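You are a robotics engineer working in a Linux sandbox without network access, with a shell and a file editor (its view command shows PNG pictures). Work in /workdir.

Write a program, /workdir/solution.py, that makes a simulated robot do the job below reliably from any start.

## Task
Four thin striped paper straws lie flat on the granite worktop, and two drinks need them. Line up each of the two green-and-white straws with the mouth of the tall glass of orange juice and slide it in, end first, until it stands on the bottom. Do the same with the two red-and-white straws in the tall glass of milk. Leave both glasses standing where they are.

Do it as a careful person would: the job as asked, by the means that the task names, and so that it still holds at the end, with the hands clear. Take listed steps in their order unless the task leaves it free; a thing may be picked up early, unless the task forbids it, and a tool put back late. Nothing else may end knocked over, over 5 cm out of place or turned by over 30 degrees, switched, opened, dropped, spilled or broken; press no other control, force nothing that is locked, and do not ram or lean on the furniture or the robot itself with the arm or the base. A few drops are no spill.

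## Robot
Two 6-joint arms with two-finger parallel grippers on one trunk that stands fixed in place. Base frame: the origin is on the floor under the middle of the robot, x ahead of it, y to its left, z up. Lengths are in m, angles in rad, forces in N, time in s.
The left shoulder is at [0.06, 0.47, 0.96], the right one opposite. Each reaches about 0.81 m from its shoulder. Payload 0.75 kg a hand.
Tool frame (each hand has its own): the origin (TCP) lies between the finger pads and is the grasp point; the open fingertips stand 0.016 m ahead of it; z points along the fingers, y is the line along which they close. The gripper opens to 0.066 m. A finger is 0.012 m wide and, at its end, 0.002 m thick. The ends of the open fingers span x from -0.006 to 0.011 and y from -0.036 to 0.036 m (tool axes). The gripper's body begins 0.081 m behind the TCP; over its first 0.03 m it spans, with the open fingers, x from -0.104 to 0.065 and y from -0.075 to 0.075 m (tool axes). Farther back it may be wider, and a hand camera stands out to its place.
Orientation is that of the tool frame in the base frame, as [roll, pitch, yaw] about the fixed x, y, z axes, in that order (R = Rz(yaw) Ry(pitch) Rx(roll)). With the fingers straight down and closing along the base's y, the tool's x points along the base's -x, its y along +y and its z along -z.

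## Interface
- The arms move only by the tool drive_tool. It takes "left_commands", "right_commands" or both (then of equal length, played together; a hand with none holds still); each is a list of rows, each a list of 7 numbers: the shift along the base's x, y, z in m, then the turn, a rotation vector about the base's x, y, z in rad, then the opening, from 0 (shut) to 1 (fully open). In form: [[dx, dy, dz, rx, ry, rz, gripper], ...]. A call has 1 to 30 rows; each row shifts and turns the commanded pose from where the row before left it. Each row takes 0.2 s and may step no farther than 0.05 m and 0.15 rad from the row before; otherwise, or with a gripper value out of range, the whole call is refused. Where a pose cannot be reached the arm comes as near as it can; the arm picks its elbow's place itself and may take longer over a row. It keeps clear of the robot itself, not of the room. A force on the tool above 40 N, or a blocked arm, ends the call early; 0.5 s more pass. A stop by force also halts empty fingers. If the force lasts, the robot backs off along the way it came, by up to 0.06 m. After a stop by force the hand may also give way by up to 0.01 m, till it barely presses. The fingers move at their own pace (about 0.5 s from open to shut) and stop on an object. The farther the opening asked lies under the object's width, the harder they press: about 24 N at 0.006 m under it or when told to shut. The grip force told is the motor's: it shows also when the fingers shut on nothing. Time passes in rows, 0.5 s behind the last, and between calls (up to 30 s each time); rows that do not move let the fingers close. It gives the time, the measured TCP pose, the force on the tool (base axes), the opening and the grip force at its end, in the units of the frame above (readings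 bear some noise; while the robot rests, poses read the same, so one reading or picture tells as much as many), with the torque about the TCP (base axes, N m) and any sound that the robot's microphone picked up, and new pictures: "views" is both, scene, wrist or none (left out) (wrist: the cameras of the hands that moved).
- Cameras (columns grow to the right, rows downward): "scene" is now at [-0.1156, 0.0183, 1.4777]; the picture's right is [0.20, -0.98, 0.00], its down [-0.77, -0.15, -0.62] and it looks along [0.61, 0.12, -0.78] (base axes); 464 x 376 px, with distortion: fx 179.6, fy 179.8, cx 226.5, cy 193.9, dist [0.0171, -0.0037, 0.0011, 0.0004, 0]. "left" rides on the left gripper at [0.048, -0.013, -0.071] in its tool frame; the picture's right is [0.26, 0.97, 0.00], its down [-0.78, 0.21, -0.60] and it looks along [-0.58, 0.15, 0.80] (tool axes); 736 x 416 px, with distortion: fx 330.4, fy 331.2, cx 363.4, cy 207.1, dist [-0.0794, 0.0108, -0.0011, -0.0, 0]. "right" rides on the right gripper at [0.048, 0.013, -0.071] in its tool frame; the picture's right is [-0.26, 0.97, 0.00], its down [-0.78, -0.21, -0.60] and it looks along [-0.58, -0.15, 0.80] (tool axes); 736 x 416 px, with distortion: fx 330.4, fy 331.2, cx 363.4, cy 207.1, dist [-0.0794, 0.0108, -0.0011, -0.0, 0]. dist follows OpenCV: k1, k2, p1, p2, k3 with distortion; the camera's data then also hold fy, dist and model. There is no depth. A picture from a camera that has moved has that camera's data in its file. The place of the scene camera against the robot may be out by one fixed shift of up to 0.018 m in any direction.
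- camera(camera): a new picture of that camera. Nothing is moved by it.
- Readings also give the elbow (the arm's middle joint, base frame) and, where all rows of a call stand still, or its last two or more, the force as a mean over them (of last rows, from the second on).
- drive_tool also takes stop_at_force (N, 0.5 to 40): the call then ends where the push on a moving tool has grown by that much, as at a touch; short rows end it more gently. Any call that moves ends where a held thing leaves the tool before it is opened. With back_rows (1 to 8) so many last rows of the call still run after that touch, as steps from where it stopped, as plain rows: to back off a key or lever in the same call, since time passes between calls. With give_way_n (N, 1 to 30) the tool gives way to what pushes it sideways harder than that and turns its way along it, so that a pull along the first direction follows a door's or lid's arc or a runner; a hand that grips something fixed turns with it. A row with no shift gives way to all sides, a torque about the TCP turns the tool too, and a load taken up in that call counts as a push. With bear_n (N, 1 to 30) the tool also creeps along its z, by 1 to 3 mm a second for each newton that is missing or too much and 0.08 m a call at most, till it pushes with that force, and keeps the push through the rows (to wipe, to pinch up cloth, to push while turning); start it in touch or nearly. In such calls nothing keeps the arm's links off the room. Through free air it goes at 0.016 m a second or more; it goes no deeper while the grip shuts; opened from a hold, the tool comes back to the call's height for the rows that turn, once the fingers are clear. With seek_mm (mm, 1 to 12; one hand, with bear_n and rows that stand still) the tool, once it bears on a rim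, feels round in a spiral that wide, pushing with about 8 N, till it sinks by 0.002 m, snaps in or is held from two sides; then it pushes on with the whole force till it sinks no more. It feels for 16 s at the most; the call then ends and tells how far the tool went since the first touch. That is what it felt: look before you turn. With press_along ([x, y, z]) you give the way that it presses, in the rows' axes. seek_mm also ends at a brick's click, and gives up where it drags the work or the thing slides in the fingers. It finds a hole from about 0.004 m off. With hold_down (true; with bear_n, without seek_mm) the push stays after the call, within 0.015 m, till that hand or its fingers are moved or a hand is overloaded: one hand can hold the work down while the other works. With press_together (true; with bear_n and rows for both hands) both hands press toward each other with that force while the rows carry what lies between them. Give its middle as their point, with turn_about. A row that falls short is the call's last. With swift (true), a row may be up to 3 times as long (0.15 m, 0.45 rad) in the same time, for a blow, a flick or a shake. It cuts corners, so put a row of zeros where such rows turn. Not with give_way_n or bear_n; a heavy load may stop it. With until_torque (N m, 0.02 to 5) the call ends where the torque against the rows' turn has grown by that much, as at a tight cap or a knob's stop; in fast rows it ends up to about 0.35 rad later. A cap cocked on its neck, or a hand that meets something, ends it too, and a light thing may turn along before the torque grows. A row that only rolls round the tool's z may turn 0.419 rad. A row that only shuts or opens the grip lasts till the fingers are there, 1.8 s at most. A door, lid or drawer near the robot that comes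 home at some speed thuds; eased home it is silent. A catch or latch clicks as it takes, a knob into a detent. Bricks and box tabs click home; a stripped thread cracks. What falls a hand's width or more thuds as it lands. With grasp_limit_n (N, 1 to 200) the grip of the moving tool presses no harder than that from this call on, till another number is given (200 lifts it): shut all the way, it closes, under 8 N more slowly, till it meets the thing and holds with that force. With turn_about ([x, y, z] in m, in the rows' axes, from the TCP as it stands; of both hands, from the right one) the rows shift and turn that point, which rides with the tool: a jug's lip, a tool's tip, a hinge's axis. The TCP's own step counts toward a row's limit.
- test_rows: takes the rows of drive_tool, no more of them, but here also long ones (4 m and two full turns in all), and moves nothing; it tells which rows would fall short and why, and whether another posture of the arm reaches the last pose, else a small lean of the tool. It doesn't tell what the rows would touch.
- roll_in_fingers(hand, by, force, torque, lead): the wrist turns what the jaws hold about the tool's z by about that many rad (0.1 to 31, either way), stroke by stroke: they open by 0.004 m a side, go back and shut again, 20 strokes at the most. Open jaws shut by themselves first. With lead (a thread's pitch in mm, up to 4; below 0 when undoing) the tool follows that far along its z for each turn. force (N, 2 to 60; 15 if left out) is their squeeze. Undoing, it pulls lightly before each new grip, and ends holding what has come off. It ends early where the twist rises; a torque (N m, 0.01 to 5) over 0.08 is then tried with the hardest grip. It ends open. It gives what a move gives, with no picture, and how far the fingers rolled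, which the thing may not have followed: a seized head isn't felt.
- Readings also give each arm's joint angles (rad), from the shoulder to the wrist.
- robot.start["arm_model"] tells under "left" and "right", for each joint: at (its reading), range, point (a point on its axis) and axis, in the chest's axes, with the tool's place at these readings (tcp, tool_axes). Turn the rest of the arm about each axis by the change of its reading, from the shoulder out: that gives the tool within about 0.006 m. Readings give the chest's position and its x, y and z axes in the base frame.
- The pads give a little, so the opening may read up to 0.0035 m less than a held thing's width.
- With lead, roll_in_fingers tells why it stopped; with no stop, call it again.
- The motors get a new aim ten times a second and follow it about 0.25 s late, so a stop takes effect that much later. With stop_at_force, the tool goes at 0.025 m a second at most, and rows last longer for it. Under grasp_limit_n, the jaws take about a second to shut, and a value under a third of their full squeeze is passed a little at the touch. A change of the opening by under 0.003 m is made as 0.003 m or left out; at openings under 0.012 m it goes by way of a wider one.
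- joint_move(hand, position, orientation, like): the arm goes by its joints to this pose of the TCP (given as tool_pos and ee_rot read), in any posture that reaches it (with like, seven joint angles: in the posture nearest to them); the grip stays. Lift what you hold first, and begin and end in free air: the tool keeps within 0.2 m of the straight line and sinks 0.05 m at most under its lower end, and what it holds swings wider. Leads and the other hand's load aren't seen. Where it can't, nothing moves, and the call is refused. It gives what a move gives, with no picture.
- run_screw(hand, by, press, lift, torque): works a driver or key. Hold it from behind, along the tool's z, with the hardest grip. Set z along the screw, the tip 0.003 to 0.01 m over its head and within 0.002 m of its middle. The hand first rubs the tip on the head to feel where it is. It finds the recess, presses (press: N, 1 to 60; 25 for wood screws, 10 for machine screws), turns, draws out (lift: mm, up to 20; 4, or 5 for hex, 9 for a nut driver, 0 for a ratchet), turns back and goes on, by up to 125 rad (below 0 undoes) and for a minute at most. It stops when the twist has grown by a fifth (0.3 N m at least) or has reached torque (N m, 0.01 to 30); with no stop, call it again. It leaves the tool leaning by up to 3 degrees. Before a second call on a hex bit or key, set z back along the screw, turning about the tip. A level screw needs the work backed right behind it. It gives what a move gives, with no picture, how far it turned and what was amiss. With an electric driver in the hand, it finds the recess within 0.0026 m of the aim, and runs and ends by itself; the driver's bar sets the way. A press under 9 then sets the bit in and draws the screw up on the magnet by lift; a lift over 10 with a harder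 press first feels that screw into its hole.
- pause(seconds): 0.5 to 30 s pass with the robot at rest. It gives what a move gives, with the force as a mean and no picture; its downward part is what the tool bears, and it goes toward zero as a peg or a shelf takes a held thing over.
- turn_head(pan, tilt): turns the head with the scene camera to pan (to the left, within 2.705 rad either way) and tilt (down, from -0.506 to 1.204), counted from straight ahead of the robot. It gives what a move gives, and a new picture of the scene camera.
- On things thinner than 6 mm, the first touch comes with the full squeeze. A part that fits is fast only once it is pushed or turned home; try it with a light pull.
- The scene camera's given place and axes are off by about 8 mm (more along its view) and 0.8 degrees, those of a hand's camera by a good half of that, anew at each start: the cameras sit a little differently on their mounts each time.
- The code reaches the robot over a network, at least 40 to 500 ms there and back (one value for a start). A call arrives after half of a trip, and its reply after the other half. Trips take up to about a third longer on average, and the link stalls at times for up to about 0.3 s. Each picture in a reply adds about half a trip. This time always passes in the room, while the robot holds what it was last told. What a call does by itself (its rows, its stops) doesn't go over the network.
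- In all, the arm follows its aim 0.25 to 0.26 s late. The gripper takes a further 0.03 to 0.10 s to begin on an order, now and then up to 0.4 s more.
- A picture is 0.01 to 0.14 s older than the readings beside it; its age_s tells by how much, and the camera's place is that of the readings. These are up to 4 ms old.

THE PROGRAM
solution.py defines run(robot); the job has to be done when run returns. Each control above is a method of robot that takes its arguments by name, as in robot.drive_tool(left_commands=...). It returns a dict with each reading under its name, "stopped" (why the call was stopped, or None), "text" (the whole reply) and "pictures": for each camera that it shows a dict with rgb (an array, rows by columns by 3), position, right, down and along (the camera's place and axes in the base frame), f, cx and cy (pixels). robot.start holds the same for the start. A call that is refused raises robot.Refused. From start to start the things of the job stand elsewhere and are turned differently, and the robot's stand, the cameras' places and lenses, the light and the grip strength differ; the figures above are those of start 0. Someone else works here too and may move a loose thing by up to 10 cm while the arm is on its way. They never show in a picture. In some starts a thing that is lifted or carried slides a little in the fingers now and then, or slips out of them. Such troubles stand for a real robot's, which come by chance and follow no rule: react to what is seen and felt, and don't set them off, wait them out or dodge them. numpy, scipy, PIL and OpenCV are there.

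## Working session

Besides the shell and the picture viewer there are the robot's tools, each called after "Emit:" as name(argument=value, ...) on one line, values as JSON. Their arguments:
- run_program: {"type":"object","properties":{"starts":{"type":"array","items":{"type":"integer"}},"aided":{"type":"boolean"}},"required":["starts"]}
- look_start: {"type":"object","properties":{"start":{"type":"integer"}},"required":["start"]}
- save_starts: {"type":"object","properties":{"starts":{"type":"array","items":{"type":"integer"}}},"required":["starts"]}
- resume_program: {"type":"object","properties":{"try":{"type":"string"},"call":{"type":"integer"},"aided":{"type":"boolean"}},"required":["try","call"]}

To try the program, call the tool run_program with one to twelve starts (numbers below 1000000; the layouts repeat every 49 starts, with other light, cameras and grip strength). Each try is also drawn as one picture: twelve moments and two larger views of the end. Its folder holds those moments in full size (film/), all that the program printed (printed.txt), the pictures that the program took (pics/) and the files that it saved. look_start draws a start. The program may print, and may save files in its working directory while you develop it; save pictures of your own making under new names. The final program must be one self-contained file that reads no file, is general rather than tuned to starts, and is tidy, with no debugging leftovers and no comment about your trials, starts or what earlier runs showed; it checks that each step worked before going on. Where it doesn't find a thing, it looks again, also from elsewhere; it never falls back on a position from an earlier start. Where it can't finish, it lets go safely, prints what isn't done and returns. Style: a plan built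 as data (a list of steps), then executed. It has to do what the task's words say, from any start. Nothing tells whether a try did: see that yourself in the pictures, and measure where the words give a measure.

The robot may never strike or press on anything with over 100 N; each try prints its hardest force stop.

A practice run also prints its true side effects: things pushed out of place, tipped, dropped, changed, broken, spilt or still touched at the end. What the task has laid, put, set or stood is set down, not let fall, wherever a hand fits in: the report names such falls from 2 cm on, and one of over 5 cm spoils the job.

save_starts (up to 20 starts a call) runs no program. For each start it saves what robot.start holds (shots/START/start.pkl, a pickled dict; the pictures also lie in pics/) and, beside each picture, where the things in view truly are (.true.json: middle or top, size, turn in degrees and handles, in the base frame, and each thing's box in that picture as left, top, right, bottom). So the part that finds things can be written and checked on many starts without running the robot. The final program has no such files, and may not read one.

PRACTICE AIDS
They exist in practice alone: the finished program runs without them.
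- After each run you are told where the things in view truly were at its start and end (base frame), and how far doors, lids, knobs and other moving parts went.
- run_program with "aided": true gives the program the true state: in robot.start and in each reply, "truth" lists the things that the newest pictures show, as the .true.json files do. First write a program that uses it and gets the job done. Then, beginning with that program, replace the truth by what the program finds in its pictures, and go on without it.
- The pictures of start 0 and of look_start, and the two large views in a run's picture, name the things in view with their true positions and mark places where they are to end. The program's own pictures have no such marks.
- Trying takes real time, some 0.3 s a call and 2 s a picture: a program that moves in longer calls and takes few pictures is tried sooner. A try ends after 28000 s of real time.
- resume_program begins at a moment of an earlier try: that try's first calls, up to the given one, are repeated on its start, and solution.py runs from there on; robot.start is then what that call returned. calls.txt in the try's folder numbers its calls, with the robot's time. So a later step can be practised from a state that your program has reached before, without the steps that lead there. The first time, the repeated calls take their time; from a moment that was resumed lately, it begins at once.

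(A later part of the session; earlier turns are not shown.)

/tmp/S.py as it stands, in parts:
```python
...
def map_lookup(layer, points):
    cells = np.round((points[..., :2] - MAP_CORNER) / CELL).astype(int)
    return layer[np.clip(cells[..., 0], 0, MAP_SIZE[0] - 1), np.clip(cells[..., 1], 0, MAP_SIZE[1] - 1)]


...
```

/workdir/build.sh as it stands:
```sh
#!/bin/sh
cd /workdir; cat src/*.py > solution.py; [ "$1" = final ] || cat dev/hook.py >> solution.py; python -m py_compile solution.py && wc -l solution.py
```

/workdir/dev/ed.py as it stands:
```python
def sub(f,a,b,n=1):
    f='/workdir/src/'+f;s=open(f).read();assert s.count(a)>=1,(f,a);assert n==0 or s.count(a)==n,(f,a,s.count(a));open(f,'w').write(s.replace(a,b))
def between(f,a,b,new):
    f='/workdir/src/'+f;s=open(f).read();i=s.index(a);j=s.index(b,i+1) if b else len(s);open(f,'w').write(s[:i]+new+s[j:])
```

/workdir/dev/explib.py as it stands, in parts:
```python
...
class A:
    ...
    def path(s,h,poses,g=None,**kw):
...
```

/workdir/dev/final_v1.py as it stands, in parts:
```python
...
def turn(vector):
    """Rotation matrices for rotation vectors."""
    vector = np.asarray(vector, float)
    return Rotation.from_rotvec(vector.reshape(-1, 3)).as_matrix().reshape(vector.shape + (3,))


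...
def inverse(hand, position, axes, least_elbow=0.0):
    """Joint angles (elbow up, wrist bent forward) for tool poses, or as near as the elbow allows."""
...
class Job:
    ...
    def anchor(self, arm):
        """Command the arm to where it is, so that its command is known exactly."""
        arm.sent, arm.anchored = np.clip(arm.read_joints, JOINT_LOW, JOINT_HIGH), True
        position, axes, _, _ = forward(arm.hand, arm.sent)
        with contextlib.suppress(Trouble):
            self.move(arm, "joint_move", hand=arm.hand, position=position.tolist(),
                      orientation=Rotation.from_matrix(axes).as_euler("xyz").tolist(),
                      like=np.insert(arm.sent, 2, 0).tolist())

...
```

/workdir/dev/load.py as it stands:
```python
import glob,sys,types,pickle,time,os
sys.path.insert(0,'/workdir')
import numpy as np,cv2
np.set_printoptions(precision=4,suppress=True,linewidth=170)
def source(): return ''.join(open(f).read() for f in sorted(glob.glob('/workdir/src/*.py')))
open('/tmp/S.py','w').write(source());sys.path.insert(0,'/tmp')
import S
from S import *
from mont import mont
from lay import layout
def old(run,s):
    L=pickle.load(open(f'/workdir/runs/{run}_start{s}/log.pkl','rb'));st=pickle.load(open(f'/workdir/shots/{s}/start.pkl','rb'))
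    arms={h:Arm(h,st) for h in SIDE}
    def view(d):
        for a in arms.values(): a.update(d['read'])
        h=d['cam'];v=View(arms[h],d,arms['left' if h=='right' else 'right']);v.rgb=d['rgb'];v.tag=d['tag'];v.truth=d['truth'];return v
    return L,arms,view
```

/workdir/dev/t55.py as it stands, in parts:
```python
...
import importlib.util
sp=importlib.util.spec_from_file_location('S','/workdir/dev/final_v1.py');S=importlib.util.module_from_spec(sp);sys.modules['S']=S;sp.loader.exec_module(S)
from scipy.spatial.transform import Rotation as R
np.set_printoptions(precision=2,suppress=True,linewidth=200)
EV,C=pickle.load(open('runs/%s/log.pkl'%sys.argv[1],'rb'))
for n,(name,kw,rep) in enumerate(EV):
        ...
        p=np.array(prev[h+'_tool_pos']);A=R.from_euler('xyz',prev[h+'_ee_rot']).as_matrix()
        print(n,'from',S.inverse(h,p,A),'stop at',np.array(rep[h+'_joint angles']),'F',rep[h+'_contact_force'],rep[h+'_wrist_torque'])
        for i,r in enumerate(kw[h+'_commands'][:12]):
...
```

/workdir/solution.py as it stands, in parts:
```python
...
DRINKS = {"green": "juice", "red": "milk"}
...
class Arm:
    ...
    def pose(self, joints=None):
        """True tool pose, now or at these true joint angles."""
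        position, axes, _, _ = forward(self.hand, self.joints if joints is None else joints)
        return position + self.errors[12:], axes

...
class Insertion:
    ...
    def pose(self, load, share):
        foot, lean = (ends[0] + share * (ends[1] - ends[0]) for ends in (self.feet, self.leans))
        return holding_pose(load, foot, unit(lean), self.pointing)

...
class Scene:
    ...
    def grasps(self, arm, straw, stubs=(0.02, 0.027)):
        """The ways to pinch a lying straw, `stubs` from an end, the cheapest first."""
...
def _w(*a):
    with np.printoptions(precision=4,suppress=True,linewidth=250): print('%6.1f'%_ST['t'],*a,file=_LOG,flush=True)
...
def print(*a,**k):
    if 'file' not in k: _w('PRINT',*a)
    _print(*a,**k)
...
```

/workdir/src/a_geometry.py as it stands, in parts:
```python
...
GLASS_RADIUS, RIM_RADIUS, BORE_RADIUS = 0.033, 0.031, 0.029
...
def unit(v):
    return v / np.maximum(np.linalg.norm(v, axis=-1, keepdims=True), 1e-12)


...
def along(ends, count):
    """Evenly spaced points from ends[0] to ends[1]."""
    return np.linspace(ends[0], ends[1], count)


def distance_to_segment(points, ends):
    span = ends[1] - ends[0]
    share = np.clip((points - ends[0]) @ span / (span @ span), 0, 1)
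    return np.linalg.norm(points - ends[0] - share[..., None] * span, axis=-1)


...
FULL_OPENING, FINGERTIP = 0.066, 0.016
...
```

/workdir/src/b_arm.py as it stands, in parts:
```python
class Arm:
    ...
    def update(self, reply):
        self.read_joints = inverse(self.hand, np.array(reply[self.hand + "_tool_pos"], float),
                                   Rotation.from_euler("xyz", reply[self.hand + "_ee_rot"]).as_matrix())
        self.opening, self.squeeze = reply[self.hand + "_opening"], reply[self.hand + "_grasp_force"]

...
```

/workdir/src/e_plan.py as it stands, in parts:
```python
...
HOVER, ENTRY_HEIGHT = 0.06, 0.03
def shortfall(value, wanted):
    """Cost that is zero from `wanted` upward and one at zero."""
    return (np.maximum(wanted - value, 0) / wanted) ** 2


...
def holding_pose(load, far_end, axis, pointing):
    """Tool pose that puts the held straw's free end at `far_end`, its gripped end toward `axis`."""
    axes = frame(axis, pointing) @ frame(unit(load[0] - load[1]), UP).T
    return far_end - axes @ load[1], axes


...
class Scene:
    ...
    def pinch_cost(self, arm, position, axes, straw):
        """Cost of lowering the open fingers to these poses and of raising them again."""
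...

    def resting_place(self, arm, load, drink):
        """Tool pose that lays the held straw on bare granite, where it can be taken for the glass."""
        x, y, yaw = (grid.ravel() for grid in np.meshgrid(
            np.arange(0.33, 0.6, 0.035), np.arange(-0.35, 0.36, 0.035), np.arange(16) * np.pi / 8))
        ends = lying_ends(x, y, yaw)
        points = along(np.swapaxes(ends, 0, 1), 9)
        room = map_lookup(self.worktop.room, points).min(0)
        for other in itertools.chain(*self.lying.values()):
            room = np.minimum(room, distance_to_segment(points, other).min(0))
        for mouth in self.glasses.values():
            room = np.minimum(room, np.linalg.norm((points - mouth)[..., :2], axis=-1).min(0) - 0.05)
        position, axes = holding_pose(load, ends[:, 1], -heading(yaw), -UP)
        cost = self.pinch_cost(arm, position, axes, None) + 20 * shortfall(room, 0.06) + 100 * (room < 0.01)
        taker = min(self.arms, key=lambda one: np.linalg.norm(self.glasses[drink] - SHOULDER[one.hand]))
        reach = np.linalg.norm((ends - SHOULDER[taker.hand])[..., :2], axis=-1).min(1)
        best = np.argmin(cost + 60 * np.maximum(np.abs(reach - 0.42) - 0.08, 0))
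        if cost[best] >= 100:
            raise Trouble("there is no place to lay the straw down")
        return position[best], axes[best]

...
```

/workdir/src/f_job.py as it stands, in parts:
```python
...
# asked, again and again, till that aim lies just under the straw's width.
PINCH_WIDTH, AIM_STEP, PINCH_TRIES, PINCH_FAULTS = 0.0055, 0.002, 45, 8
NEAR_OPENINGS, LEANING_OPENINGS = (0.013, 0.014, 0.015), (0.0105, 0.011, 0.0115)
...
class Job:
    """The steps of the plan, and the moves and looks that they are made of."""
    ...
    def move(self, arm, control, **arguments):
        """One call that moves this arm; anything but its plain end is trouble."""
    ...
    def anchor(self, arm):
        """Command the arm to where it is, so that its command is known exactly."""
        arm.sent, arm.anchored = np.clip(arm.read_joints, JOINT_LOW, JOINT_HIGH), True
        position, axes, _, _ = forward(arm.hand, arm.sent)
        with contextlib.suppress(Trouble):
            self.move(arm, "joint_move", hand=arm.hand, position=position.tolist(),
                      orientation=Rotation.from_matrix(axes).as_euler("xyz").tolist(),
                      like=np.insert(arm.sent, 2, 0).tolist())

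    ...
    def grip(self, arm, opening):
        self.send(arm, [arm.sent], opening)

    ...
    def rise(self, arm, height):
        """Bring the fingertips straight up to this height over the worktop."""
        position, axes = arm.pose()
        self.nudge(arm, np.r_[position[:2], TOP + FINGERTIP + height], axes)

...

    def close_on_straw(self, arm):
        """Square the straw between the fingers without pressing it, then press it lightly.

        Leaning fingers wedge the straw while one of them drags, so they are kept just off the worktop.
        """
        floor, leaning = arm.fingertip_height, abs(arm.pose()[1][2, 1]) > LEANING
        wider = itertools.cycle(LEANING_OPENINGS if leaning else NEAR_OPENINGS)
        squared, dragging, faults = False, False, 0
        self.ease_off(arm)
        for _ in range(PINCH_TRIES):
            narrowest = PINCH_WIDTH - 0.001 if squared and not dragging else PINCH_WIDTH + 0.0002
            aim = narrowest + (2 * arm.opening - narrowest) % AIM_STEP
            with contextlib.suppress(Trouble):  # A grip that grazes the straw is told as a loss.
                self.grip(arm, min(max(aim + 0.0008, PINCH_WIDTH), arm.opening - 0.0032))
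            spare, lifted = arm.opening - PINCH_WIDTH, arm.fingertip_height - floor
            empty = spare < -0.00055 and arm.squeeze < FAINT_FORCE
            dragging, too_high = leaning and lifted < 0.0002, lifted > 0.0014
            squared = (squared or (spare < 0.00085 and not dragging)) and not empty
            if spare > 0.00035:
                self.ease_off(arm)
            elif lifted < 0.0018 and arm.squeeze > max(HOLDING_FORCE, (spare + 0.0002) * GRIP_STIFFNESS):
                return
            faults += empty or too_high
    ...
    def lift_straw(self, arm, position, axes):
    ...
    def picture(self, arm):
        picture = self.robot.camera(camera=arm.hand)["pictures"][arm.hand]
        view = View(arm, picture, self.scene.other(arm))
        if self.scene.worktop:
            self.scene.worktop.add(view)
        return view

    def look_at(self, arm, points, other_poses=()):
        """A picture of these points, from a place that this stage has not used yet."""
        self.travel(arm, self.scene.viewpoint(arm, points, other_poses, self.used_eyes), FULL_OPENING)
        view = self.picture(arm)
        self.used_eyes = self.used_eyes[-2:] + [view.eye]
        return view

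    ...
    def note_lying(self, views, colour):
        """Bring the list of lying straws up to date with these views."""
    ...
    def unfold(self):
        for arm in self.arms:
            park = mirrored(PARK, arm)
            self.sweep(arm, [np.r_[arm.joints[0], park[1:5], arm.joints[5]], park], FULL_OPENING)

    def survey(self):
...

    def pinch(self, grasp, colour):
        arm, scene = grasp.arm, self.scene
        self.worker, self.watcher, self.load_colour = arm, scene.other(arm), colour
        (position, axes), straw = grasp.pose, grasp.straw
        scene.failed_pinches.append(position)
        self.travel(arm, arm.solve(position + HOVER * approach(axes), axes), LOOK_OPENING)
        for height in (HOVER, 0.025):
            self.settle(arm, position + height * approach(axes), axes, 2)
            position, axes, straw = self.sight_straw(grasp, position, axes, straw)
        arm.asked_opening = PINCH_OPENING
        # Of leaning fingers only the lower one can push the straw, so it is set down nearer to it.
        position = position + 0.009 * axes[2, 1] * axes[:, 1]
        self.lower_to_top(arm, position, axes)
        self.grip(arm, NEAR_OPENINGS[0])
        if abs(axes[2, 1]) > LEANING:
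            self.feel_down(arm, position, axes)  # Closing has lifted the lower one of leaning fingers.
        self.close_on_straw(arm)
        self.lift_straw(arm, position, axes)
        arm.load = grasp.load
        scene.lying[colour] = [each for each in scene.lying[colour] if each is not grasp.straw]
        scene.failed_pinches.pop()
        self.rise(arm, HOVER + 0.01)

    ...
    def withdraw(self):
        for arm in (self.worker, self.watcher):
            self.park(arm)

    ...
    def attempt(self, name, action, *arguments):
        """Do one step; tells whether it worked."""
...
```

```bash
cd /workdir; cp -r src dev/src_v1; cat > /tmp/e.py <<'EOF'
import sys; sys.path.insert(0,'dev')
from ed import *
sub('e_plan.py',"""    def resting_place(self, arm, load, drink):""",'''    def room_around(self, points, straw=None):
        """Least distance, over the first axis of these points, to all on the worktop but this straw."""
        room = map_lookup(self.worktop.room, points)
        for other in itertools.chain(*self.lying.values()):
            if other is not straw:
                room = np.minimum(room, distance_to_segment(points, other))
        for mouth in self.glasses.values():
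            room = np.minimum(room, np.linalg.norm((points - mouth)[..., :2], axis=-1) - GLASS_RADIUS)
        return room.min(0)

    def free_drag(self, grasp):
        """The longest free shift of the grasp's straw toward the side where the leaning hand has its wrist."""
        position, axes = grasp.pose
        shifts = np.outer(np.arange(0, 0.065, 0.005), unit(-axes[2, 1] * axes[:, 1] * [1, 1, 0]))
        room = self.room_around(along(grasp.straw, 15)[:, None] + shifts, grasp.straw)
        cost = self.pinch_cost(grasp.arm, position + shifts, np.array([axes] * len(shifts)), grasp.straw)
        blocked = (room < min(room[0], 0.012)) | (cost >= 100)
        return shifts[max(np.argmax(np.r_[blocked, True]) - 1, 0)]

    def resting_place(self, arm, load, drink):''')
between('e_plan.py',"""        points = along(np.swapaxes(ends, 0, 1), 9)""","""        position, axes = holding_pose(load, ends[:, 1]""","""        room = self.room_around(along(np.swapaxes(ends, 0, 1), 9))
""")
sub('e_plan.py',"20 * shortfall(room, 0.06) + 100 * (room < 0.01)","20 * shortfall(room, 0.07) + 100 * (room < 0.015)")
sub('f_job.py',"""            narrowest = PINCH_WIDTH - 0.001 if squared and not dragging else PINCH_WIDTH + 0.0002
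            aim = narrowest + (2 * arm.opening - narrowest) % AIM_STEP
            with contextlib.suppress(Trouble):  # A grip that grazes the straw is told as a loss.
                self.grip(arm, min(max(aim + 0.0008, PINCH_WIDTH), arm.opening - 0.0032))
""","""            self.narrow(arm, PINCH_WIDTH - 0.001 if squared and not dragging else LOOSE_WIDTH)
""")
sub('f_job.py',"""    def close_on_straw(self, arm):""",'''    def narrow(self, arm, narrowest):
        """Close the fingers to the one aim that lies within a step over this opening."""
        aim = narrowest + (2 * arm.opening - narrowest) % AIM_STEP
        with contextlib.suppress(Trouble):  # A grip that grazes the straw is told as a loss.
            self.grip(arm, min(max(aim + 0.0008, PINCH_WIDTH), arm.opening - 0.0032))

    def close_on_straw(self, arm):''')
sub('f_job.py',"PINCH_WIDTH, AIM_STEP, PINCH_TRIES, PINCH_FAULTS = 0.0055, 0.002, 45, 8","PINCH_WIDTH, LOOSE_WIDTH, AIM_STEP, PINCH_TRIES, PINCH_FAULTS = 0.0055, 0.0057, 0.002, 45, 8")
sub('f_job.py',"""    def pinch(self, grasp, colour):
        arm, scene""",'''    def straddle(self, grasp, colour):
        """Set the fingers down on either side of the straw; gives the pose that this takes."""
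        arm, scene''')
sub('f_job.py',"""        self.close_on_straw(arm)
        self.lift_straw(arm, position, axes)
""",'''        return position, axes

    def drag(self, grasp, colour, shift):
        """Draw a straw over the worktop, loose between the fingers."""
        arm, scene = grasp.arm, self.scene
        self.straddle(grasp, colour)
        self.narrow(arm, LOOSE_WIDTH)
        row = (shift / 15).tolist() + [0, 0, 0, arm.asked_opening / FULL_OPENING]
        self.move(arm, "drive_tool", bear_n=2, press_along=[0, 0, -1], **{arm.hand + "_commands": [row] * 15})
        arm.sent, arm.anchored = arm.read_joints, False
        self.grip(arm, NEAR_OPENINGS[0])
        self.rise(arm, HOVER + 0.01)
        self.grip(arm, FULL_OPENING)
        self.note_lying([self.picture(arm)], colour)
        scene.failed_pinches.pop()

    def pinch(self, grasp, colour):
        arm, scene = grasp.arm, self.scene
        position, axes = self.straddle(grasp, colour)
        self.close_on_straw(arm)
        self.lift_straw(arm, position, axes)
''')
EOF
python /tmp/e.py; ./build.sh; cat dev/exp_grip6.py
```

```text
1679 solution.py

_SER=[];_close=Job.close_on_straw
def _series(self,arm):
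    pose=arm.pose();n0=_ST['n'];ok=True
    try: _close(self,arm)
    except Trouble as t: ok=False;raise
    finally:
        _SER.append((self.load_colour,len(_SER),pose,arm.pose(),n0,_ST['n'],ok,arm.hand));_pk.dump(_SER,open('ser.pkl','wb'))
Job.close_on_straw=_series
def _run(robot):
    job=Job(robot);job.unfold();job.survey();rnd=np.random.default_rng(1)
    for k in range(12):
        colour=list(DRINKS)[k//6]
        try:
            job.withdraw()
            job.scene.failed_pinches=[]
            gs=[g for arm in job.arms for s in job.scene.lying[colour] for g in job.scene.grasps(arm,s) if abs(g.pose[1][2,1])>(.3 if k%3 else .2) and g.cost<9]
            if not gs: print('none');continue
            g=gs[rnd.integers(len(gs))];arm=g.arm
            job.pinch(g,colour)
            if not job.feels_straw(arm): print('faint')
            p,R=g.pose
            job.settle(arm,p+.03*UP,R);job.lower_to_top(arm,p,R)
            job.scene.lying[colour].append(p+arm.load@R.T)
            job.grip(arm,LOOK_OPENING);arm.load=None;job.rise(arm,HOVER+.01)
            job.note_lying([job.picture(arm)],colour)
        except Trouble as t:
            print(k,colour,t);job.attempt('r','recover')
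            if job.worker.load is not None: job.attempt('r','lay_down')
```

```bash
cd /workdir; cat > /tmp/e.py <<'EOF'
import sys; sys.path.insert(0,'dev')
from ed import *
sub('f_job.py',"""        self.grip(arm, FULL_OPENING)
        self.note_lying([self.picture(arm)], colour)
        scene.failed_pinches.pop()
""","""        scene.failed_pinches.pop()
        self.note_lying([self.look_at(arm, np.r_[along(grasp.straw, 6), along(grasp.straw + shift, 6)])], colour)
""")
EOF
python /tmp/e.py; cat > dev/exp_drag.py <<'EOF'

def _run(robot):
    job=Job(robot);job.unfold();job.survey();rnd=np.random.default_rng(1)
    for k in range(10):
        colour=list(DRINKS)[1-k//5]
        try:
            job.withdraw();job.used_eyes=[]
            job.scene.failed_pinches=[]
            gs=[g for arm in job.arms for s in job.scene.lying[colour] for g in job.scene.grasps(arm,s) if abs(g.pose[1][2,1])>(.3 if k%3!=2 else .2) and g.cost<22]
            if k in(0,5):
                g=min(job.scene.lying[colour],key=lambda s:-min([x.cost for a in job.arms for x in job.scene.grasps(a,s)]+[99]))
                gs=sorted([x for x in gs if x.straw is g],key=lambda x:x.cost)[:3]
            rnd.shuffle(gs)
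            g=next((g for g in gs[:30] if np.linalg.norm(job.scene.free_drag(g))>.03),None)
            if g is None: _w('none');continue
            shift=job.scene.free_drag(g);n0=_ST['n']
            job.drag(g,colour,shift)
            new=min(job.scene.lying[colour],key=lambda s:np.linalg.norm(s.mean(0)-g.straw.mean(0)-shift))
            if (new[1]-new[0])@(g.straw[1]-g.straw[0])<0: new=new[::-1]
            i=np.argmin(np.linalg.norm(g.straw-g.pose[0],axis=1));u=unit(shift)
            _w('DRAG',k,n0,'roll %.0f'%np.degrees(np.arcsin(g.pose[1][2,1])),'pitch %.0f'%np.degrees(np.arcsin(g.pose[1][2,0])),'asked %.0f'%(1e3*np.linalg.norm(shift)),'near %.0f far %.0f'%tuple(1e3*(new-g.straw)[[i,1-i]]@u),'known',len(job.scene.lying[colour]))
        except Trouble as t:
            print(k,colour,t);job.attempt('r','recover')
EOF
./build.sh; cat dev/exp_drag.py >> solution.py
```

```text
1678 solution.py
```

Emit:
run_program(starts=[8,22,27,21], aided=true)

```text
start 8: the program ran to its end; ended at 327 s after 229 calls; force stops 0; side effects: none; picture: runs/044_start8/film.png
truly, at the start (base frame, m): paper straw middle [0.508, 0.178, 0.903], turned -98.0 degrees; glass top [0.619, 0.117, 0.914], turned -104.0 degrees; paper straw middle [0.402, 0.104, 0.903], turned -122.0 degrees; paper straw middle [0.537, -0.185, 0.903], turned 66.0 degrees; glass top [0.513, -0.029, 0.914], turned 175.0 degrees; paper straw middle [0.633, -0.127, 0.903], turned -76.0 degrees; tall glass middle [0.513, -0.029, 0.975], turned 175.0 degrees; tall glass middle [0.619, 0.117, 0.975], turned -104.0 degrees; top island storage unit drawer middle [0.502, -0.12, 0.78], slid to 0.0 (shut 0.0, open 0.475); dial middle [0.61, -0.33, 0.948], turned to 0.0 degrees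 (shut 0.0, open 355.0)
truly, at the end (base frame, m): paper straw middle [0.437, 0.192, 0.903], turned -97.0 degrees; glass top [0.619, 0.117, 0.914], turned -104.0 degrees; paper straw middle [0.346, 0.141, 0.903], turned -120.0 degrees; paper straw middle [0.464, -0.171, 0.903], turned 68.0 degrees; glass top [0.513, -0.029, 0.914], turned 175.0 degrees; paper straw middle [0.633, -0.127, 0.903], turned -76.0 degrees; banana peel middle [0.682, 0.484, 0.936], turned -90.0 degrees; foot end of the peeled banana middle [0.688, 0.441, 0.942], turned 104.0 degrees; tall glass middle [0.619, 0.117, 0.975], turned -104.0 degrees; lower middle banana chunk middle [0.725, 0.449, 0.94], turned 104.0 degrees
truly, parts that move: top island storage unit drawer slides from 0 (shut) to 475 (open) mm: 0 at the start, 0 to 0 on the way, 0 at the end; dial turns from 0 (shut) to 355 (open) degrees: 0 at the start, 0 to 0 on the way, 0 at the end; kitchen scale tare button slides from 0 (shut) to 2 (open) mm: -0 at the start, -0 to -0 on the way, -0 at the end; second island storage unit drawer slides from 0 (shut) to 475 (open) mm: 0 at the start, 0 to 0 on the way, 0 at the end; third island storage unit drawer slides from 0 (shut) to 475 (open) mm: 0 at the start, 0 to 0 on the way, 0 at the end; right island crockery cupboard door turns from 0 (shut) to 108 (open) degrees: 0 at the start, 0 to 0 on the way, 0 at the end; peeler swivel turns from -30 (shut) to 30 (open) degrees: 18.7 at the start, 18.7 to 18.7 on the way, 18.7 at the end
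9 green the left arm stopped: out of reach

start 22: the program ran to its end; ended at 252 s after 156 calls; force stops 0; side effects: none; picture: runs/044_start22/film.png
truly, at the start (base frame, m): paper straw middle [0.48, 0.318, 0.903], turned -97.0 degrees; glass top [0.62, 0.219, 0.914], turned 106.0 degrees; paper straw middle [0.406, 0.313, 0.903], turned -94.0 degrees; paper straw middle [0.401, 0.006, 0.903], turned -69.0 degrees; glass top [0.586, 0.051, 0.914], turned -117.0 degrees; paper straw middle [0.614, -0.157, 0.903], turned 133.0 degrees; tall glass middle [0.586, 0.051, 0.975], turned -117.0 degrees; tall glass middle [0.62, 0.219, 0.975], turned 106.0 degrees; top island storage unit drawer middle [0.502, -0.07, 0.78], slid to 0.0 (shut 0.0, open 0.475); dial middle [0.61, -0.28, 0.948], turned to 0.0 degrees (shut 0.0, open 355.0); kitchen timer middle [0.61, -0.28, 0.917], turned -80.0 degrees
truly, at the end (base frame, m): paper straw middle [0.454, 0.325, 0.903], turned -112.0 degrees; glass top [0.62, 0.219, 0.914], turned 106.0 degrees; paper straw middle [0.359, 0.316, 0.903], turned -95.0 degrees; paper straw middle [0.365, -0.012, 0.903], turned -77.0 degrees; glass top [0.586, 0.051, 0.914], turned -117.0 degrees; paper straw middle [0.614, -0.157, 0.903], turned 133.0 degrees; tall glass middle [0.62, 0.219, 0.975], turned 106.0 degrees; tall glass middle [0.586, 0.051, 0.975], turned -117.0 degrees; vegetable peeler middle [0.757, 0.21, 0.943], turned -150.0 degrees
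truly, parts that move: top island storage unit drawer slides from 0 (shut) to 475 (open) mm: 0 at the start, 0 to 0 on the way, 0 at the end; dial turns from 0 (shut) to 355 (open) degrees: 0 at the start, 0 to 0 on the way, 0 at the end; kitchen scale tare button slides from 0 (shut) to 2 (open) mm: -0 at the start, -0 to -0 on the way, -0 at the end; second island storage unit drawer slides from 0 (shut) to 475 (open) mm: 0 at the start, 0 to 0 on the way, 0 at the end; third island storage unit drawer slides from 0 (shut) to 475 (open) mm: 0 at the start, 0 to 0 on the way, 0 at the end; right island crockery cupboard door turns from 0 (shut) to 108 (open) degrees: 0 at the start, 0 to 0 on the way, 0 at the end; peeler swivel turns from -30 (shut) to 30 (open) degrees: 18.7 at the start, 18.7 to 18.7 on the way, 18.7 at the end
2 red the straw is not where it was
6 green the left arm stopped: out of reach

start 27: the program ran to its end; ended at 396 s after 230 calls; force stops 0; side effects: none; picture: runs/044_start27/film.png
truly, at the start (base frame, m): paper straw middle [0.532, 0.154, 0.903], turned -176.0 degrees; glass top [0.469, 0.094, 0.914], turned -169.0 degrees; paper straw middle [0.323, 0.222, 0.903], turned 111.0 degrees; paper straw middle [0.293, -0.123, 0.903], turned 102.0 degrees; glass top [0.512, 0.003, 0.914], turned -170.0 degrees; paper straw middle [0.432, -0.281, 0.903], turned 94.0 degrees; tall glass middle [0.469, 0.094, 0.975], turned -169.0 degrees; tall glass middle [0.512, 0.003, 0.975], turned -170.0 degrees; top island storage unit drawer middle [0.502, -0.12, 0.78], slid to 0.0 (shut 0.0, open 0.475); dial middle [0.61, -0.33, 0.948], turned to 0.0 degrees (shut 0.0, open 355.0)
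truly, at the end (base frame, m): paper straw middle [0.518, 0.217, 0.903], turned -167.0 degrees; glass top [0.469, 0.094, 0.914], turned -169.0 degrees; paper straw middle [0.367, 0.233, 0.903], turned 110.0 degrees; paper straw middle [0.293, -0.123, 0.903], turned 102.0 degrees; glass top [0.512, 0.003, 0.914], turned -170.0 degrees; paper straw middle [0.385, -0.28, 0.903], turned 98.0 degrees; banana peel middle [0.682, 0.484, 0.936], turned -90.0 degrees; foot end of the peeled banana middle [0.688, 0.442, 0.942], turned 104.0 degrees; lower middle banana chunk middle [0.724, 0.45, 0.94], turned 104.0 degrees
truly, parts that move: top island storage unit drawer slides from 0 (shut) to 475 (open) mm: 0 at the start, 0 to 0 on the way, 0 at the end; dial turns from 0 (shut) to 355 (open) degrees: 0 at the start, 0 to 0 on the way, 0 at the end; kitchen scale tare button slides from 0 (shut) to 2 (open) mm: -0 at the start, -0 to -0 on the way, -0 at the end; second island storage unit drawer slides from 0 (shut) to 475 (open) mm: 0 at the start, 0 to 0 on the way, 0 at the end; third island storage unit drawer slides from 0 (shut) to 475 (open) mm: 0 at the start, 0 to 0 on the way, 0 at the end; right island crockery cupboard door turns from 0 (shut) to 108 (open) degrees: 0 at the start, 0 to 0 on the way, 0 at the end
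6 green the left arm stopped: out of reach
9 green the left arm stopped: out of reach

start 21: the program ran to its end; ended at 360 s after 268 calls; force stops 0; side effects: none; picture: runs/044_start21/film.png
truly, at the start (base frame, m): paper straw middle [0.514, 0.031, 0.903], turned 4.0 degrees; glass top [0.636, -0.097, 0.914], turned -30.0 degrees; paper straw middle [0.325, 0.118, 0.903], turned 76.0 degrees; paper straw middle [0.347, -0.122, 0.903], turned 88.0 degrees; glass top [0.434, -0.08, 0.914], turned -132.0 degrees; paper straw middle [0.583, -0.308, 0.903], turned -170.0 degrees; tall glass middle [0.434, -0.08, 0.975], turned -132.0 degrees; tall glass middle [0.636, -0.097, 0.975], turned -30.0 degrees; top island storage unit drawer middle [0.502, -0.22, 0.78], slid to 0.0 (shut 0.0, open 0.475); dial middle [0.61, -0.43, 0.948], turned to 0.0 degrees (shut 0.0, open 355.0); kitchen timer middle [0.61, -0.43, 0.917], turned -80.0 degrees
truly, at the end (base frame, m): paper straw middle [0.518, 0.111, 0.903], turned -9.0 degrees; glass top [0.636, -0.097, 0.914], turned -30.0 degrees; paper straw middle [0.31, 0.123, 0.903], turned 79.0 degrees; paper straw middle [0.301, -0.121, 0.903], turned 87.0 degrees; glass top [0.434, -0.08, 0.914], turned -132.0 degrees; paper straw middle [0.567, -0.247, 0.903], turned -160.0 degrees; tall glass middle [0.434, -0.08, 0.975], turned -132.0 degrees; banana peel middle [0.682, 0.384, 0.936], turned -90.0 degrees; foot end of the peeled banana middle [0.688, 0.342, 0.942], turned 104.0 degrees; chopping board middle [0.73, 0.337, 0.911], turned -90.0 degrees; vegetable peeler middle [0.757, 0.06, 0.943], turned -150.0 degrees; tall glass middle [0.636, -0.097, 0.975], turned -30.0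 degrees; upper middle banana chunk middle [0.761, 0.359, 0.938], turned 104.0 degrees; carrot peeling middle [0.794, 0.117, 0.906], turned -96.0 degrees; glass dish middle [0.806, 0.108, 0.934], turned -85.0 degrees
truly, parts that move: top island storage unit drawer slides from 0 (shut) to 475 (open) mm: 0 at the start, 0 to 0 on the way, 0 at the end; dial turns from 0 (shut) to 355 (open) degrees: 0 at the start, 0 to 0 on the way, 0 at the end; kitchen scale tare button slides from 0 (shut) to 2 (open) mm: -0 at the start, -0 to -0 on the way, -0 at the end; second island storage unit drawer slides from 0 (shut) to 475 (open) mm: 0 at the start, 0 to 0 on the way, 0 at the end; third island storage unit drawer slides from 0 (shut) to 475 (open) mm: 0 at the start, 0 to 0 on the way, 0 at the end; right island crockery cupboard door turns from 0 (shut) to 108 (open) degrees: 0 at the start, 0 to 0 on the way, 0 at the end; peeler swivel turns from -30 (shut) to 30 (open) degrees: 18.7 at the start, 18.7 to 18.7 on the way, 18.7 at the end
```

```bash
cd /workdir; for d in runs/044_*; do echo $d; grep "DRAG\| none\|PRINT" $d/dev.txt | cut -c1-110; done; grep -h "out of reach" runs/044_start27/dev.txt | grep REPLY | cut -c1-400 | head -2; grep -h REPLY runs/044_start21/dev.txt | cut -c1-300 | head -3; cat > dev/t57.py <<'EOF'
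import sys,glob,pickle,numpy as np
for d in sorted(glob.glob('runs/%s_*'%sys.argv[1])):
    EV,C=pickle.load(open(d+'/log.pkl','rb'));out=[]
    for n,(name,kw,rep) in enumerate(EV):
        if 'bear_n' in kw:
            h='right' if 'right_commands' in kw else 'left';pv=EV[n-1][2]
            out.append('%.1f>%.1f/%.1f dz%.1f F%.0f'%(pv[h+'_opening']*1e3,rep[h+'_opening']*1e3,rep[h+'_grasp_force'],1e3*(rep[h+'_tool_pos'][2]-pv[h+'_tool_pos'][2]),rep[h+'_contact_force'][2]))
    print(d,' | '.join(out))
EOF
python dev/t57.py 044
```

```text
runs/044_start21
  96.0 DRAG 0 30 roll -22 pitch 0 asked 60 near 47 far 44 known 2
 127.4 DRAG 1 53 roll 22 pitch 28 asked 45 near 20 far 20 known 2
 156.3 DRAG 2 77 roll 15 pitch 19 asked 60 near 47 far 5 known 2
 185.5 DRAG 3 100 roll -22 pitch 0 asked 60 near 46 far 39 known 2
 214.4 DRAG 4 126 roll -22 pitch 0 asked 45 near 29 far 23 known 2
 242.7 DRAG 5 151 roll -15 pitch 0 asked 60 near 55 far 31 known 2
 271.2 DRAG 6 174 roll 22 pitch 28 asked 35 near 20 far 10 known 2
 300.5 DRAG 7 197 roll -22 pitch 18 asked 60 near 49 far 36 known 2
 332.0 DRAG 8 221 roll 22 pitch -28 asked 60 near 48 far 44 known 2
 360.2 DRAG 9 247 roll -22 pitch 0 asked 60 near 48 far 37 known 2
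runs/044_start22
  75.4 none
 104.0 DRAG 1 30 roll -22 pitch 28 asked 60 near 54 far 26 known 2
 114.5 PRINT 2 red the straw is not where it was
 119.2 none
 119.2 none
 149.0 DRAG 5 59 roll -15 pitch -10 asked 55 near 46 far 46 known 2
 152.6 PRINT 6 green the left arm stopped: out of reach
 186.4 DRAG 7 84 roll 22 pitch 0 asked 60 near 46 far 48 known 2
 218.4 DRAG 8 108 roll -15 pitch 29 asked 60 near 61 far 18 known 2
 252.0 DRAG 9 133 roll -22 pitch -28 asked 35 near 25 far 17 known 2
runs/044_start27
 112.5 DRAG 0 30 roll 22 pitch 0 asked 60 near 47 far 48 known 2
 149.4 DRAG 1 54 roll 22 pitch 9 asked 50 near 34 far 30 known 2
 186.1 DRAG 2 80 roll 15 pitch 10 asked 45 near 37 far 15 known 2
 221.6 DRAG 3 104 roll -22 pitch 28 asked 40 near 28 far 17 known 2
 261.7 DRAG 4 128 roll 22 pitch 0 asked 40 near 28 far 29 known 2
 305.8 DRAG 5 154 roll 22 pitch 9 asked 60 near 41 far 10 known 2
 310.9 PRINT 6 green the left arm stopped: out of reach
 347.3 DRAG 7 181 roll -22 pitch -9 asked 60 near 47 far 43 known 2
 390.6 DRAG 8 204 roll 15 pitch 10 asked 55 near 40 far 41 known 2
 395.5 PRINT 9 green the left arm stopped: out of reach
runs/044_start8
  74.4 none
 100.3 DRAG 1 30 roll -22 pitch 0 asked 55 near 40 far 37 known 2
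 128.2 DRAG 2 54 roll 15 pitch -19 asked 60 near 52 far 26 known 2
 158.0 DRAG 3 77 roll -22 pitch 0 asked 50 near 38 far 36 known 2
 189.2 DRAG 4 102 roll -22 pitch 28 asked 60 near 45 far 29 known 2
 219.3 DRAG 5 128 roll 15 pitch 10 asked 40 near 29 far 28 known 2
 252.4 DRAG 6 152 roll 22 pitch 0 asked 60 near 48 far 33 known 2
 284.4 DRAG 7 178 roll 22 pitch 0 asked 55 near 44 far 43 known 2
 322.8 DRAG 8 203 roll -22 pitch -28 asked 40 near 41 far 41 known 2
 326.6 PRINT 9 green the left arm stopped: out of reach
 310.9    REPLY None ['left hand out of reach, approached as far as the arm can: row 17 (row 17: joint 4, 5 at its end (1 is at the shoulder); short by 0.009 m and 0.07 rad)']
 395.5    REPLY None ['left hand out of reach, approached as far as the arm can: row 16 (row 16: joint 4, 5 at its end (1 is at the shoulder); short by 0.008 m and 0.07 rad)']
runs/044_start21 7.0>5.7/0.1 dz0.6 F9 | 6.5>5.7/0.1 dz0.5 F6 | 8.1>7.6/0.0 dz0.4 F10 | 6.2>5.7/0.0 dz0.2 F7 | 5.9>5.7/0.1 dz0.1 F7 | 7.8>7.0/0.1 dz-0.8 F8 | 7.0>5.9/0.0 dz-0.2 F8 | 6.5>5.9/0.2 dz-0.3 F8 | 6.2>5.4/0.0 dz-0.4 F6 | 7.0>5.9/0.2 dz-1.1 F7
runs/044_start22 7.2>6.1/0.0 dz-0.3 F7 | 5.9>5.3/0.1 dz0.1 F8 | 6.7>5.7/0.1 dz-0.2 F7 | 8.2>7.0/0.1 dz0.1 F7 | 6.1>5.5/0.1 dz0.1 F8
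runs/044_start27 7.0>5.9/0.1 dz0.1 F9 | 7.4>7.4/0.0 dz-0.2 F10 | 9.0>7.4/0.0 dz-0.1 F7 | 7.0>5.9/0.0 dz0.3 F10 | 7.0>5.9/0.0 dz0.0 F8 | 8.2>8.2/0.1 dz-0.1 F7 | 7.0>5.9/0.0 dz-0.3 F7 | 7.0>6.2/0.0 dz-0.4 F8
runs/044_start8 6.7>5.9/0.1 dz0.1 F9 | 7.7>6.6/0.1 dz0.1 F6 | 6.6>5.9/0.1 dz-0.2 F8 | 6.6>5.9/0.1 dz0.5 F7 | 6.2>5.4/0.2 dz0.1 F8 | 6.6>7.2/2.0 dz-0.3 F9 | 6.7>5.9/0.0 dz-0.2 F8 | 6.1>5.8/0.2 dz-0.2 F8
```

```bash
cd /workdir; cat dev/t53.py | head -40; n=$(grep -n "out of reach" runs/044_start27/dev.txt | head -1 | cut -d: -f1); sed -n "$((n-16)),$((n+3))p" runs/044_start27/dev.txt | grep -v "TRUE\|miss" | sed 's/lag.*F / F /' | cut -c1-150
```

```text
from t11 import *
from multiprocessing import Pool
def one(s):
    sc=true_scene(s)
    if sc is None: return '%d skip'%s
    out=[]
    for c,d in DRINKS.items():
        for k in range(2):
            g=sc.best_grasp(sc.lying[c],d,sc.arms)
            if g is None: out.append('%d %s NONE'%(s,c));sc.lying[c].pop();continue
            a=g.arm;w=sc.insertion(a,g.load,d);ax=unit(g.load[1]-g.load[0]);deg=lambda g:abs(round(np.degrees(np.arcsin(g.pose[1][2,1]/np.cos(0)))))
            if deg(g)>3:
                line='%2d %s%d %s cost %.1f p%3.0f r%3.0f i%.1f'%(s,c[0],k,a.hand[0],g.cost,np.degrees(np.arcsin(ax[2])),deg(g),w.cost)
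                for stubs in ((.02,.027),(.035,.045),(.06,.075),(.09,.0985)):
                    gs=[x for arm in sc.arms for x in sc.grasps(arm,g.straw,stubs)]
                    line+=' |'
                    for lim in (3,11,17):
                        b=[x.cost-(np.arcsin(x.pose[1][2,1])/.2)**2 for x in gs if deg(x)<=lim];line+=' %4.1f'%min(b) if b else '    -'
                out.append(line)
            sc.lying[c]=[x for x in sc.lying[c] if x is not g.straw]
            l=unit(w.leans[1]*[1,1,0]);f=sc.glasses[d]-.026*l+(BOTTOM-RIM)*UP;sc.standing[d].append(np.array([f,f+.197*unit(sc.glasses[d]+.026*l-f)]))
    return '\n'.join(out)
if __name__=='__main__':
    with Pool(2) as p:
        for r in p.imap(one,range(49)):
            if r: print(r,flush=True)
 288.6    #170 l p [0.6165 0.1619 0.9172]  F 18 op 13.0/13.3/1.2  q [-0.43  0.87  0.74 -0.26  1.2   2.66]
 289.7    #171 l p [0.6164 0.162  0.9172]  F 14 op 13.0/13.3/0.3  q [-0.43  0.86  0.74 -0.26  1.2   2.66]
 289.7   touch at 0.0013414957335076139
 290.9    #172 l p [0.6167 0.162  0.9165]  F 5 op 7.4/8.2/0.0  q [-0.43  0.87  0.74 -0.26  1.2   2.66]
 296.8    #174 l p [0.6068 0.205  0.9174]  F 0 op 13.0/12.9/0.1  q [-0.35  0.74  0.98 -0.33  1.12  2.79]
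 298.4    #175 l p [0.6127 0.2179 0.9906]  F -8 op 13.0/13.3/0.1  q [-0.34  0.72  0.76 -0.28  1.34  2.72]
 298.4 LOOK_AT []
 298.4 ANCHOR []
 305.8    #177 l p [0.6308 0.3262 1.0961]  F 2 op 66.0/65.9/0.0  q [-0.21  0.53  0.76 -0.12  1.35  2.72]
 305.8    #178 PIC left ties 8 off [-2.8  0.2 -1.5] [ 0.26  1.   -0.09]
 305.8    find_lying [178] green -> [[[0.4374, 0.1595, 0.903], [0.6294, 0.2034, 0.903]]]
 305.8 DRAG 5 154 roll 22 pitch 9 asked 60 near 41 far 10 known 2
 305.8 WITHDRAW []
 305.8 PARK []
 310.9    REPLY None ['left hand out of reach, approached as far as the arm can: row 17 (row 17: joint 4, 5 at its end (1 is at the shoulder); short b
 310.9 PRINT 6 green the left arm stopped: out of reach
 310.9 RECOVER []
 310.9 WITHDRAW []
```

```bash
cd /workdir; cat > dev/t58.py <<'EOF'
import sys,pickle,numpy as np,importlib.util
sp=importlib.util.spec_from_file_location('S','/workdir/dev/final_v1.py');S=importlib.util.module_from_spec(sp);sys.modules['S']=S;sp.loader.exec_module(S)
from scipy.spatial.transform import Rotation as R
np.set_printoptions(precision=2,suppress=True,linewidth=200)
for d in sys.argv[1:]:
  EV,C=pickle.load(open('runs/%s/log.pkl'%d,'rb'))
  for n,(name,kw,rep) in enumerate(EV):
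    if 'out of reach' in rep.get('text',''):
        h='right' if 'right_commands' in kw else 'left'
        j=next(e for e in EV[n-1::-1] if e[0]=='joint_move' and e[1]['hand']==h);k=EV.index(j) if 0 else [i for i,e in enumerate(EV) if e is j][0]
        p=np.array(j[1]['position']);A=R.from_euler('xyz',j[1]['orientation']).as_matrix()
        print(d,n,'anchor',k,np.array(j[1]['like']),'->',np.array(j[2][h+'_joint angles']))
        for e in EV[k+1:n+1]:
            rows=e[1].get(h+'_commands',[])
            for i,r in enumerate(rows):
                p=p+r[:3];A=S.turn(np.array(r[3:6]))@A
            if rows: print('   ',len(rows),'cmd',S.inverse(h,p,A),'read',np.array(e[2][h+'_joint angles']))
EOF
python dev/t58.py 044_start27 044_start22 044_start8; cat dev/t11.py | head -30
```

```text
044_start27 179 anchor 176 [-0.35  0.72  0.    0.76 -0.27  1.35  2.69] -> [ 0.35  0.73  0.    0.77 -2.87 -1.35  0.45]
    6 cmd [-0.21  0.48  0.76 -0.11  1.35  2.69] read [ 0.22  0.53  0.    0.76 -3.03 -1.36  0.45]
    24 cmd [ 0.19 -0.52  1.57 -0.    2.05  0.19] read [-0.09 -0.17  0.    1.32 -3.06 -1.83  2.15]
044_start27 230 anchor 227 [-0.35  0.6   0.    0.96 -0.12  1.3   2.54] -> [ 0.36  0.6   0.    0.98 -3.02 -1.29  0.59]
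    6 cmd [-0.2   0.33  0.96 -0.07  1.41  2.54] read [ 0.2   0.38  0.    0.97 -3.06 -1.4   0.59]
    24 cmd [ 0.19 -0.52  1.57 -0.    2.05  0.19] read [-0.09 -0.17  0.    1.36 -3.06 -1.82  2.08]
044_start22 82 anchor 79 [-0.72  0.14  0.    1.66  0.37  1.22 -2.27] -> [ 0.72  0.17  0.    1.67  2.77 -1.22 -0.87]
    6 cmd [-0.87 -0.21  1.66  0.33  1.22 -2.27] read [ 0.87 -0.17  0.    1.67  2.81 -1.22 -0.88]
    15 cmd [ 0.19 -0.52  1.57 -0.    2.05  0.19] read [ 0.09 -0.41  0.    1.61  3.03 -1.82 -2.69]
044_start8 229 anchor 226 [-1.32  0.43  0.    1.35  0.64  1.52 -2.56] -> [ 1.31  0.43  0.    1.37  2.51 -1.51 -0.58]
    8 cmd [-1.37  0.23  1.12  0.42  1.52 -2.56] read [ 1.36  0.27  0.    1.14  2.71 -1.52 -0.59]
    18 cmd [ 0.19 -0.52  1.57  0.    2.05  0.19] read [ 0.41 -0.19  0.    1.42  2.97 -1.83 -2.27]
from load import *
def true_scene(s):
    st=pickle.load(open(f'/workdir/shots/{s}/start.pkl','rb'));arms=[Arm(h,st) for h in SIDE]
    for a in arms: a.read_joints=a.sent=mirrored(PARK,a)
    sc=Scene(arms);ST,GL,_=layout(s)
    if len(GL)<2 or len(ST)<4: return None
    E=[np.array(t['centre'])+np.outer([-.0985,.0985],heading(np.radians(t['yaw']))) for t in ST]
    sc.lying={'green':E[:2],'red':E[2:]};sc.glasses={d:np.r_[g['top'][:2],RIM] for d,g in zip(('juice','milk'),GL)}
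    P=map_layer(TOP);sc.worktop=types.SimpleNamespace(room=np.maximum(np.minimum(P[...,0]-.27,.7-P[...,0]),0),to_clutter=np.maximum(.7-P[...,0],0))
    return sc
if __name__=='__main__':
  for s in [int(a) for a in sys.argv[1:]] or range(49):
    sc=true_scene(s)
    if sc is None: continue
    out=f'{s:2d}';t=time.time()
    for c,d in DRINKS.items():
        for k in range(2):
            g=sc.best_grasp(sc.lying[c],d,sc.arms)
            if g is None: out+=' | NONE';sc.lying[c].pop();continue
            a=g.arm;w=sc.insertion(a,g.load,d);ax=unit(g.load[1]-g.load[0])
            out+=' | %s g%.1f p%3.0f r%3.0f i%.1f'%(a.hand[0],g.cost,np.degrees(np.arcsin(ax[2])),np.degrees(np.arcsin(g.pose[1][2,1])),w.cost)
            sc.lying[c]=[x for x in sc.lying[c] if x is not g.straw]
            try:
                def go(q):
                    r=sc.route(a,q);a.read_joints=a.sent=q
                a.asked_opening=a.opening=.026;go(a.solve(g.pose[0]+HOVER*UP,g.pose[1]));a.load=g.load;a.asked_opening=a.opening=.005;go(a.solve(*w.pose(g.load,0.)))
                p,R=a.pose();pts=np.r_[glass_outline(sc.glasses[d]),p+along(a.load,7)[2:]@R.T]
                o=sc.other(a);q=sc.viewpoint(o,pts,[a.solve(*w.pose(g.load,1.))]);e,ea=o.camera(q)
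                seen=sample(np.float32(~o.finger_mask(.066)),(o.lens.pixels((pts-e)@ea)[None]-1.5)/4).mean();out+=' v%.1f,%.2f'%(seen,np.linalg.norm(e-sc.glasses[d]));sc.route(o,q)
            except Trouble as e: out+=' '+str(e)
```

```bash
cd /workdir; cat > /tmp/e.py <<'EOF'
import sys; sys.path.insert(0,'dev')
from ed import *
sub('b_arm.py',"""        self.opening, self.squeeze = reply[""","""        self.posture = list(reply[self.hand + "_joint angles"])
        self.opening, self.squeeze = reply[""")
sub('f_job.py',"""                      orientation=Rotation.from_matrix(axes).as_euler("xyz").tolist(),
                      like=np.insert(arm.sent, 2, 0).tolist())""","""                      orientation=Rotation.from_matrix(axes).as_euler("xyz").tolist(), like=arm.posture)""")
EOF
python /tmp/e.py; ./build.sh; cat dev/load.py dev/replay.py dev/rp.py | head -70
```

```text
1678 solution.py
import glob,sys,types,pickle,time,os
sys.path.insert(0,'/workdir')
import numpy as np,cv2
np.set_printoptions(precision=4,suppress=True,linewidth=170)
def source(): return ''.join(open(f).read() for f in sorted(glob.glob('/workdir/src/*.py')))
open('/tmp/S.py','w').write(source());sys.path.insert(0,'/tmp')
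import S
from S import *
from mont import mont
from lay import layout
def old(run,s):
    L=pickle.load(open(f'/workdir/runs/{run}_start{s}/log.pkl','rb'));st=pickle.load(open(f'/workdir/shots/{s}/start.pkl','rb'))
    arms={h:Arm(h,st) for h in SIDE}
    def view(d):
        for a in arms.values(): a.update(d['read'])
        h=d['cam'];v=View(arms[h],d,arms['left' if h=='right' else 'right']);v.rgb=d['rgb'];v.tag=d['tag'];v.truth=d['truth'];return v
    return L,arms,view
"""replay a logged run against the current source (only valid while the code asks for the same calls)"""
from rp import *
import resource,cProfile,pstats
class Fake:
    class Refused(Exception): pass
    def __init__(s,R): s.R=R;s.start=R.start;s.i=0
    def __getattr__(s,name):
        def g(**kw):
            s.i+=1
            if s.i>=len(s.R.EV): raise SystemExit
            n,k,d=s.R.EV[s.i]
            if n!=name: print('diverged at',s.i,n,name);raise SystemExit
            d=dict(d);d['pictures']={c:dict(p,rgb=s.R.rgb(s.i)) for c,p in d['pictures'].items()}
            return d
        return g
if __name__=='__main__':
    R=Run(sys.argv[1]);pr=cProfile.Profile();pr.enable()
    try: run(Fake(R))
    except SystemExit: pass
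    pr.disable();print('rss MB',resource.getrusage(0).ru_maxrss/1e3,'cpu',time.process_time())
    pstats.Stats(pr).sort_stats('cumtime').print_stats(45)
"""replay helper: views of a run by dev call number"""
from load import *
import json
from PIL import Image
class Run:
    def __init__(s,name):
        s.d='/workdir/runs/'+name;s.EV,s.CALLS=pickle.load(open(s.d+'/log.pkl','rb'))
        files=[f for f in sorted(glob.glob(s.d+'/pics/*.png'),key=lambda f:int(os.path.basename(f).split('_')[0])) if not os.path.basename(f).startswith('000')]
        cams=[i for i,e in enumerate(s.EV) if i and e[2].get('pictures')]
        s.file=dict(zip(cams,files))
        st=dict(s.EV[0][2]);st['pictures']={c:dict(p,rgb=np.array(Image.open(s.d+'/pics/000_%s.png'%c).convert('RGB'))) for c,p in st['pictures'].items()}
        s.start=st;s.arms={h:Arm(h,st) for h in SIDE}
        s.poses={}
        for c in s.CALLS:
            for n,h,e,A,err in c[1]: s.poses.setdefault(n,(h,e,A,err))
    def rgb(s,n): return np.array(Image.open(s.file[n]).convert('RGB'))
    def reading(s,n):
        return next(s.EV[i][2] for i in range(n,-1,-1) if 'left_tool_pos' in s.EV[i][2])
    def view(s,n,pose=None):
        h=list(s.EV[n][2]['pictures'])[0];p=dict(s.EV[n][2]['pictures'][h],rgb=s.rgb(n))
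        for a in s.arms.values():
            a.update(s.reading(n))
            near=[k for k in s.poses if s.poses[k][0]==a.hand]
            if near: a.errors=s.poses[min(near,key=lambda k:abs(k-n))][3]
        s.arms[h].load=np.zeros((2,3)) if s.arms[h].opening<.007 else None
        v=View(s.arms[h],p,s.arms['left' if h=='right' else 'right']);v.rgb=p['rgb'];v.n=n
        if pose is None and n in s.poses: pose=s.poses[n]
        if pose is not None: v.shot.eye,v.shot.axes=pose[1:3]
        return v
    def call(s,name,n):
        c=next(c for c in s.CALLS if c[0]==name and c[1][-1][0]==n)
        return [s.view(x[0],x[1:]) for x in c[1]],c[2],c[3],c[4]
```

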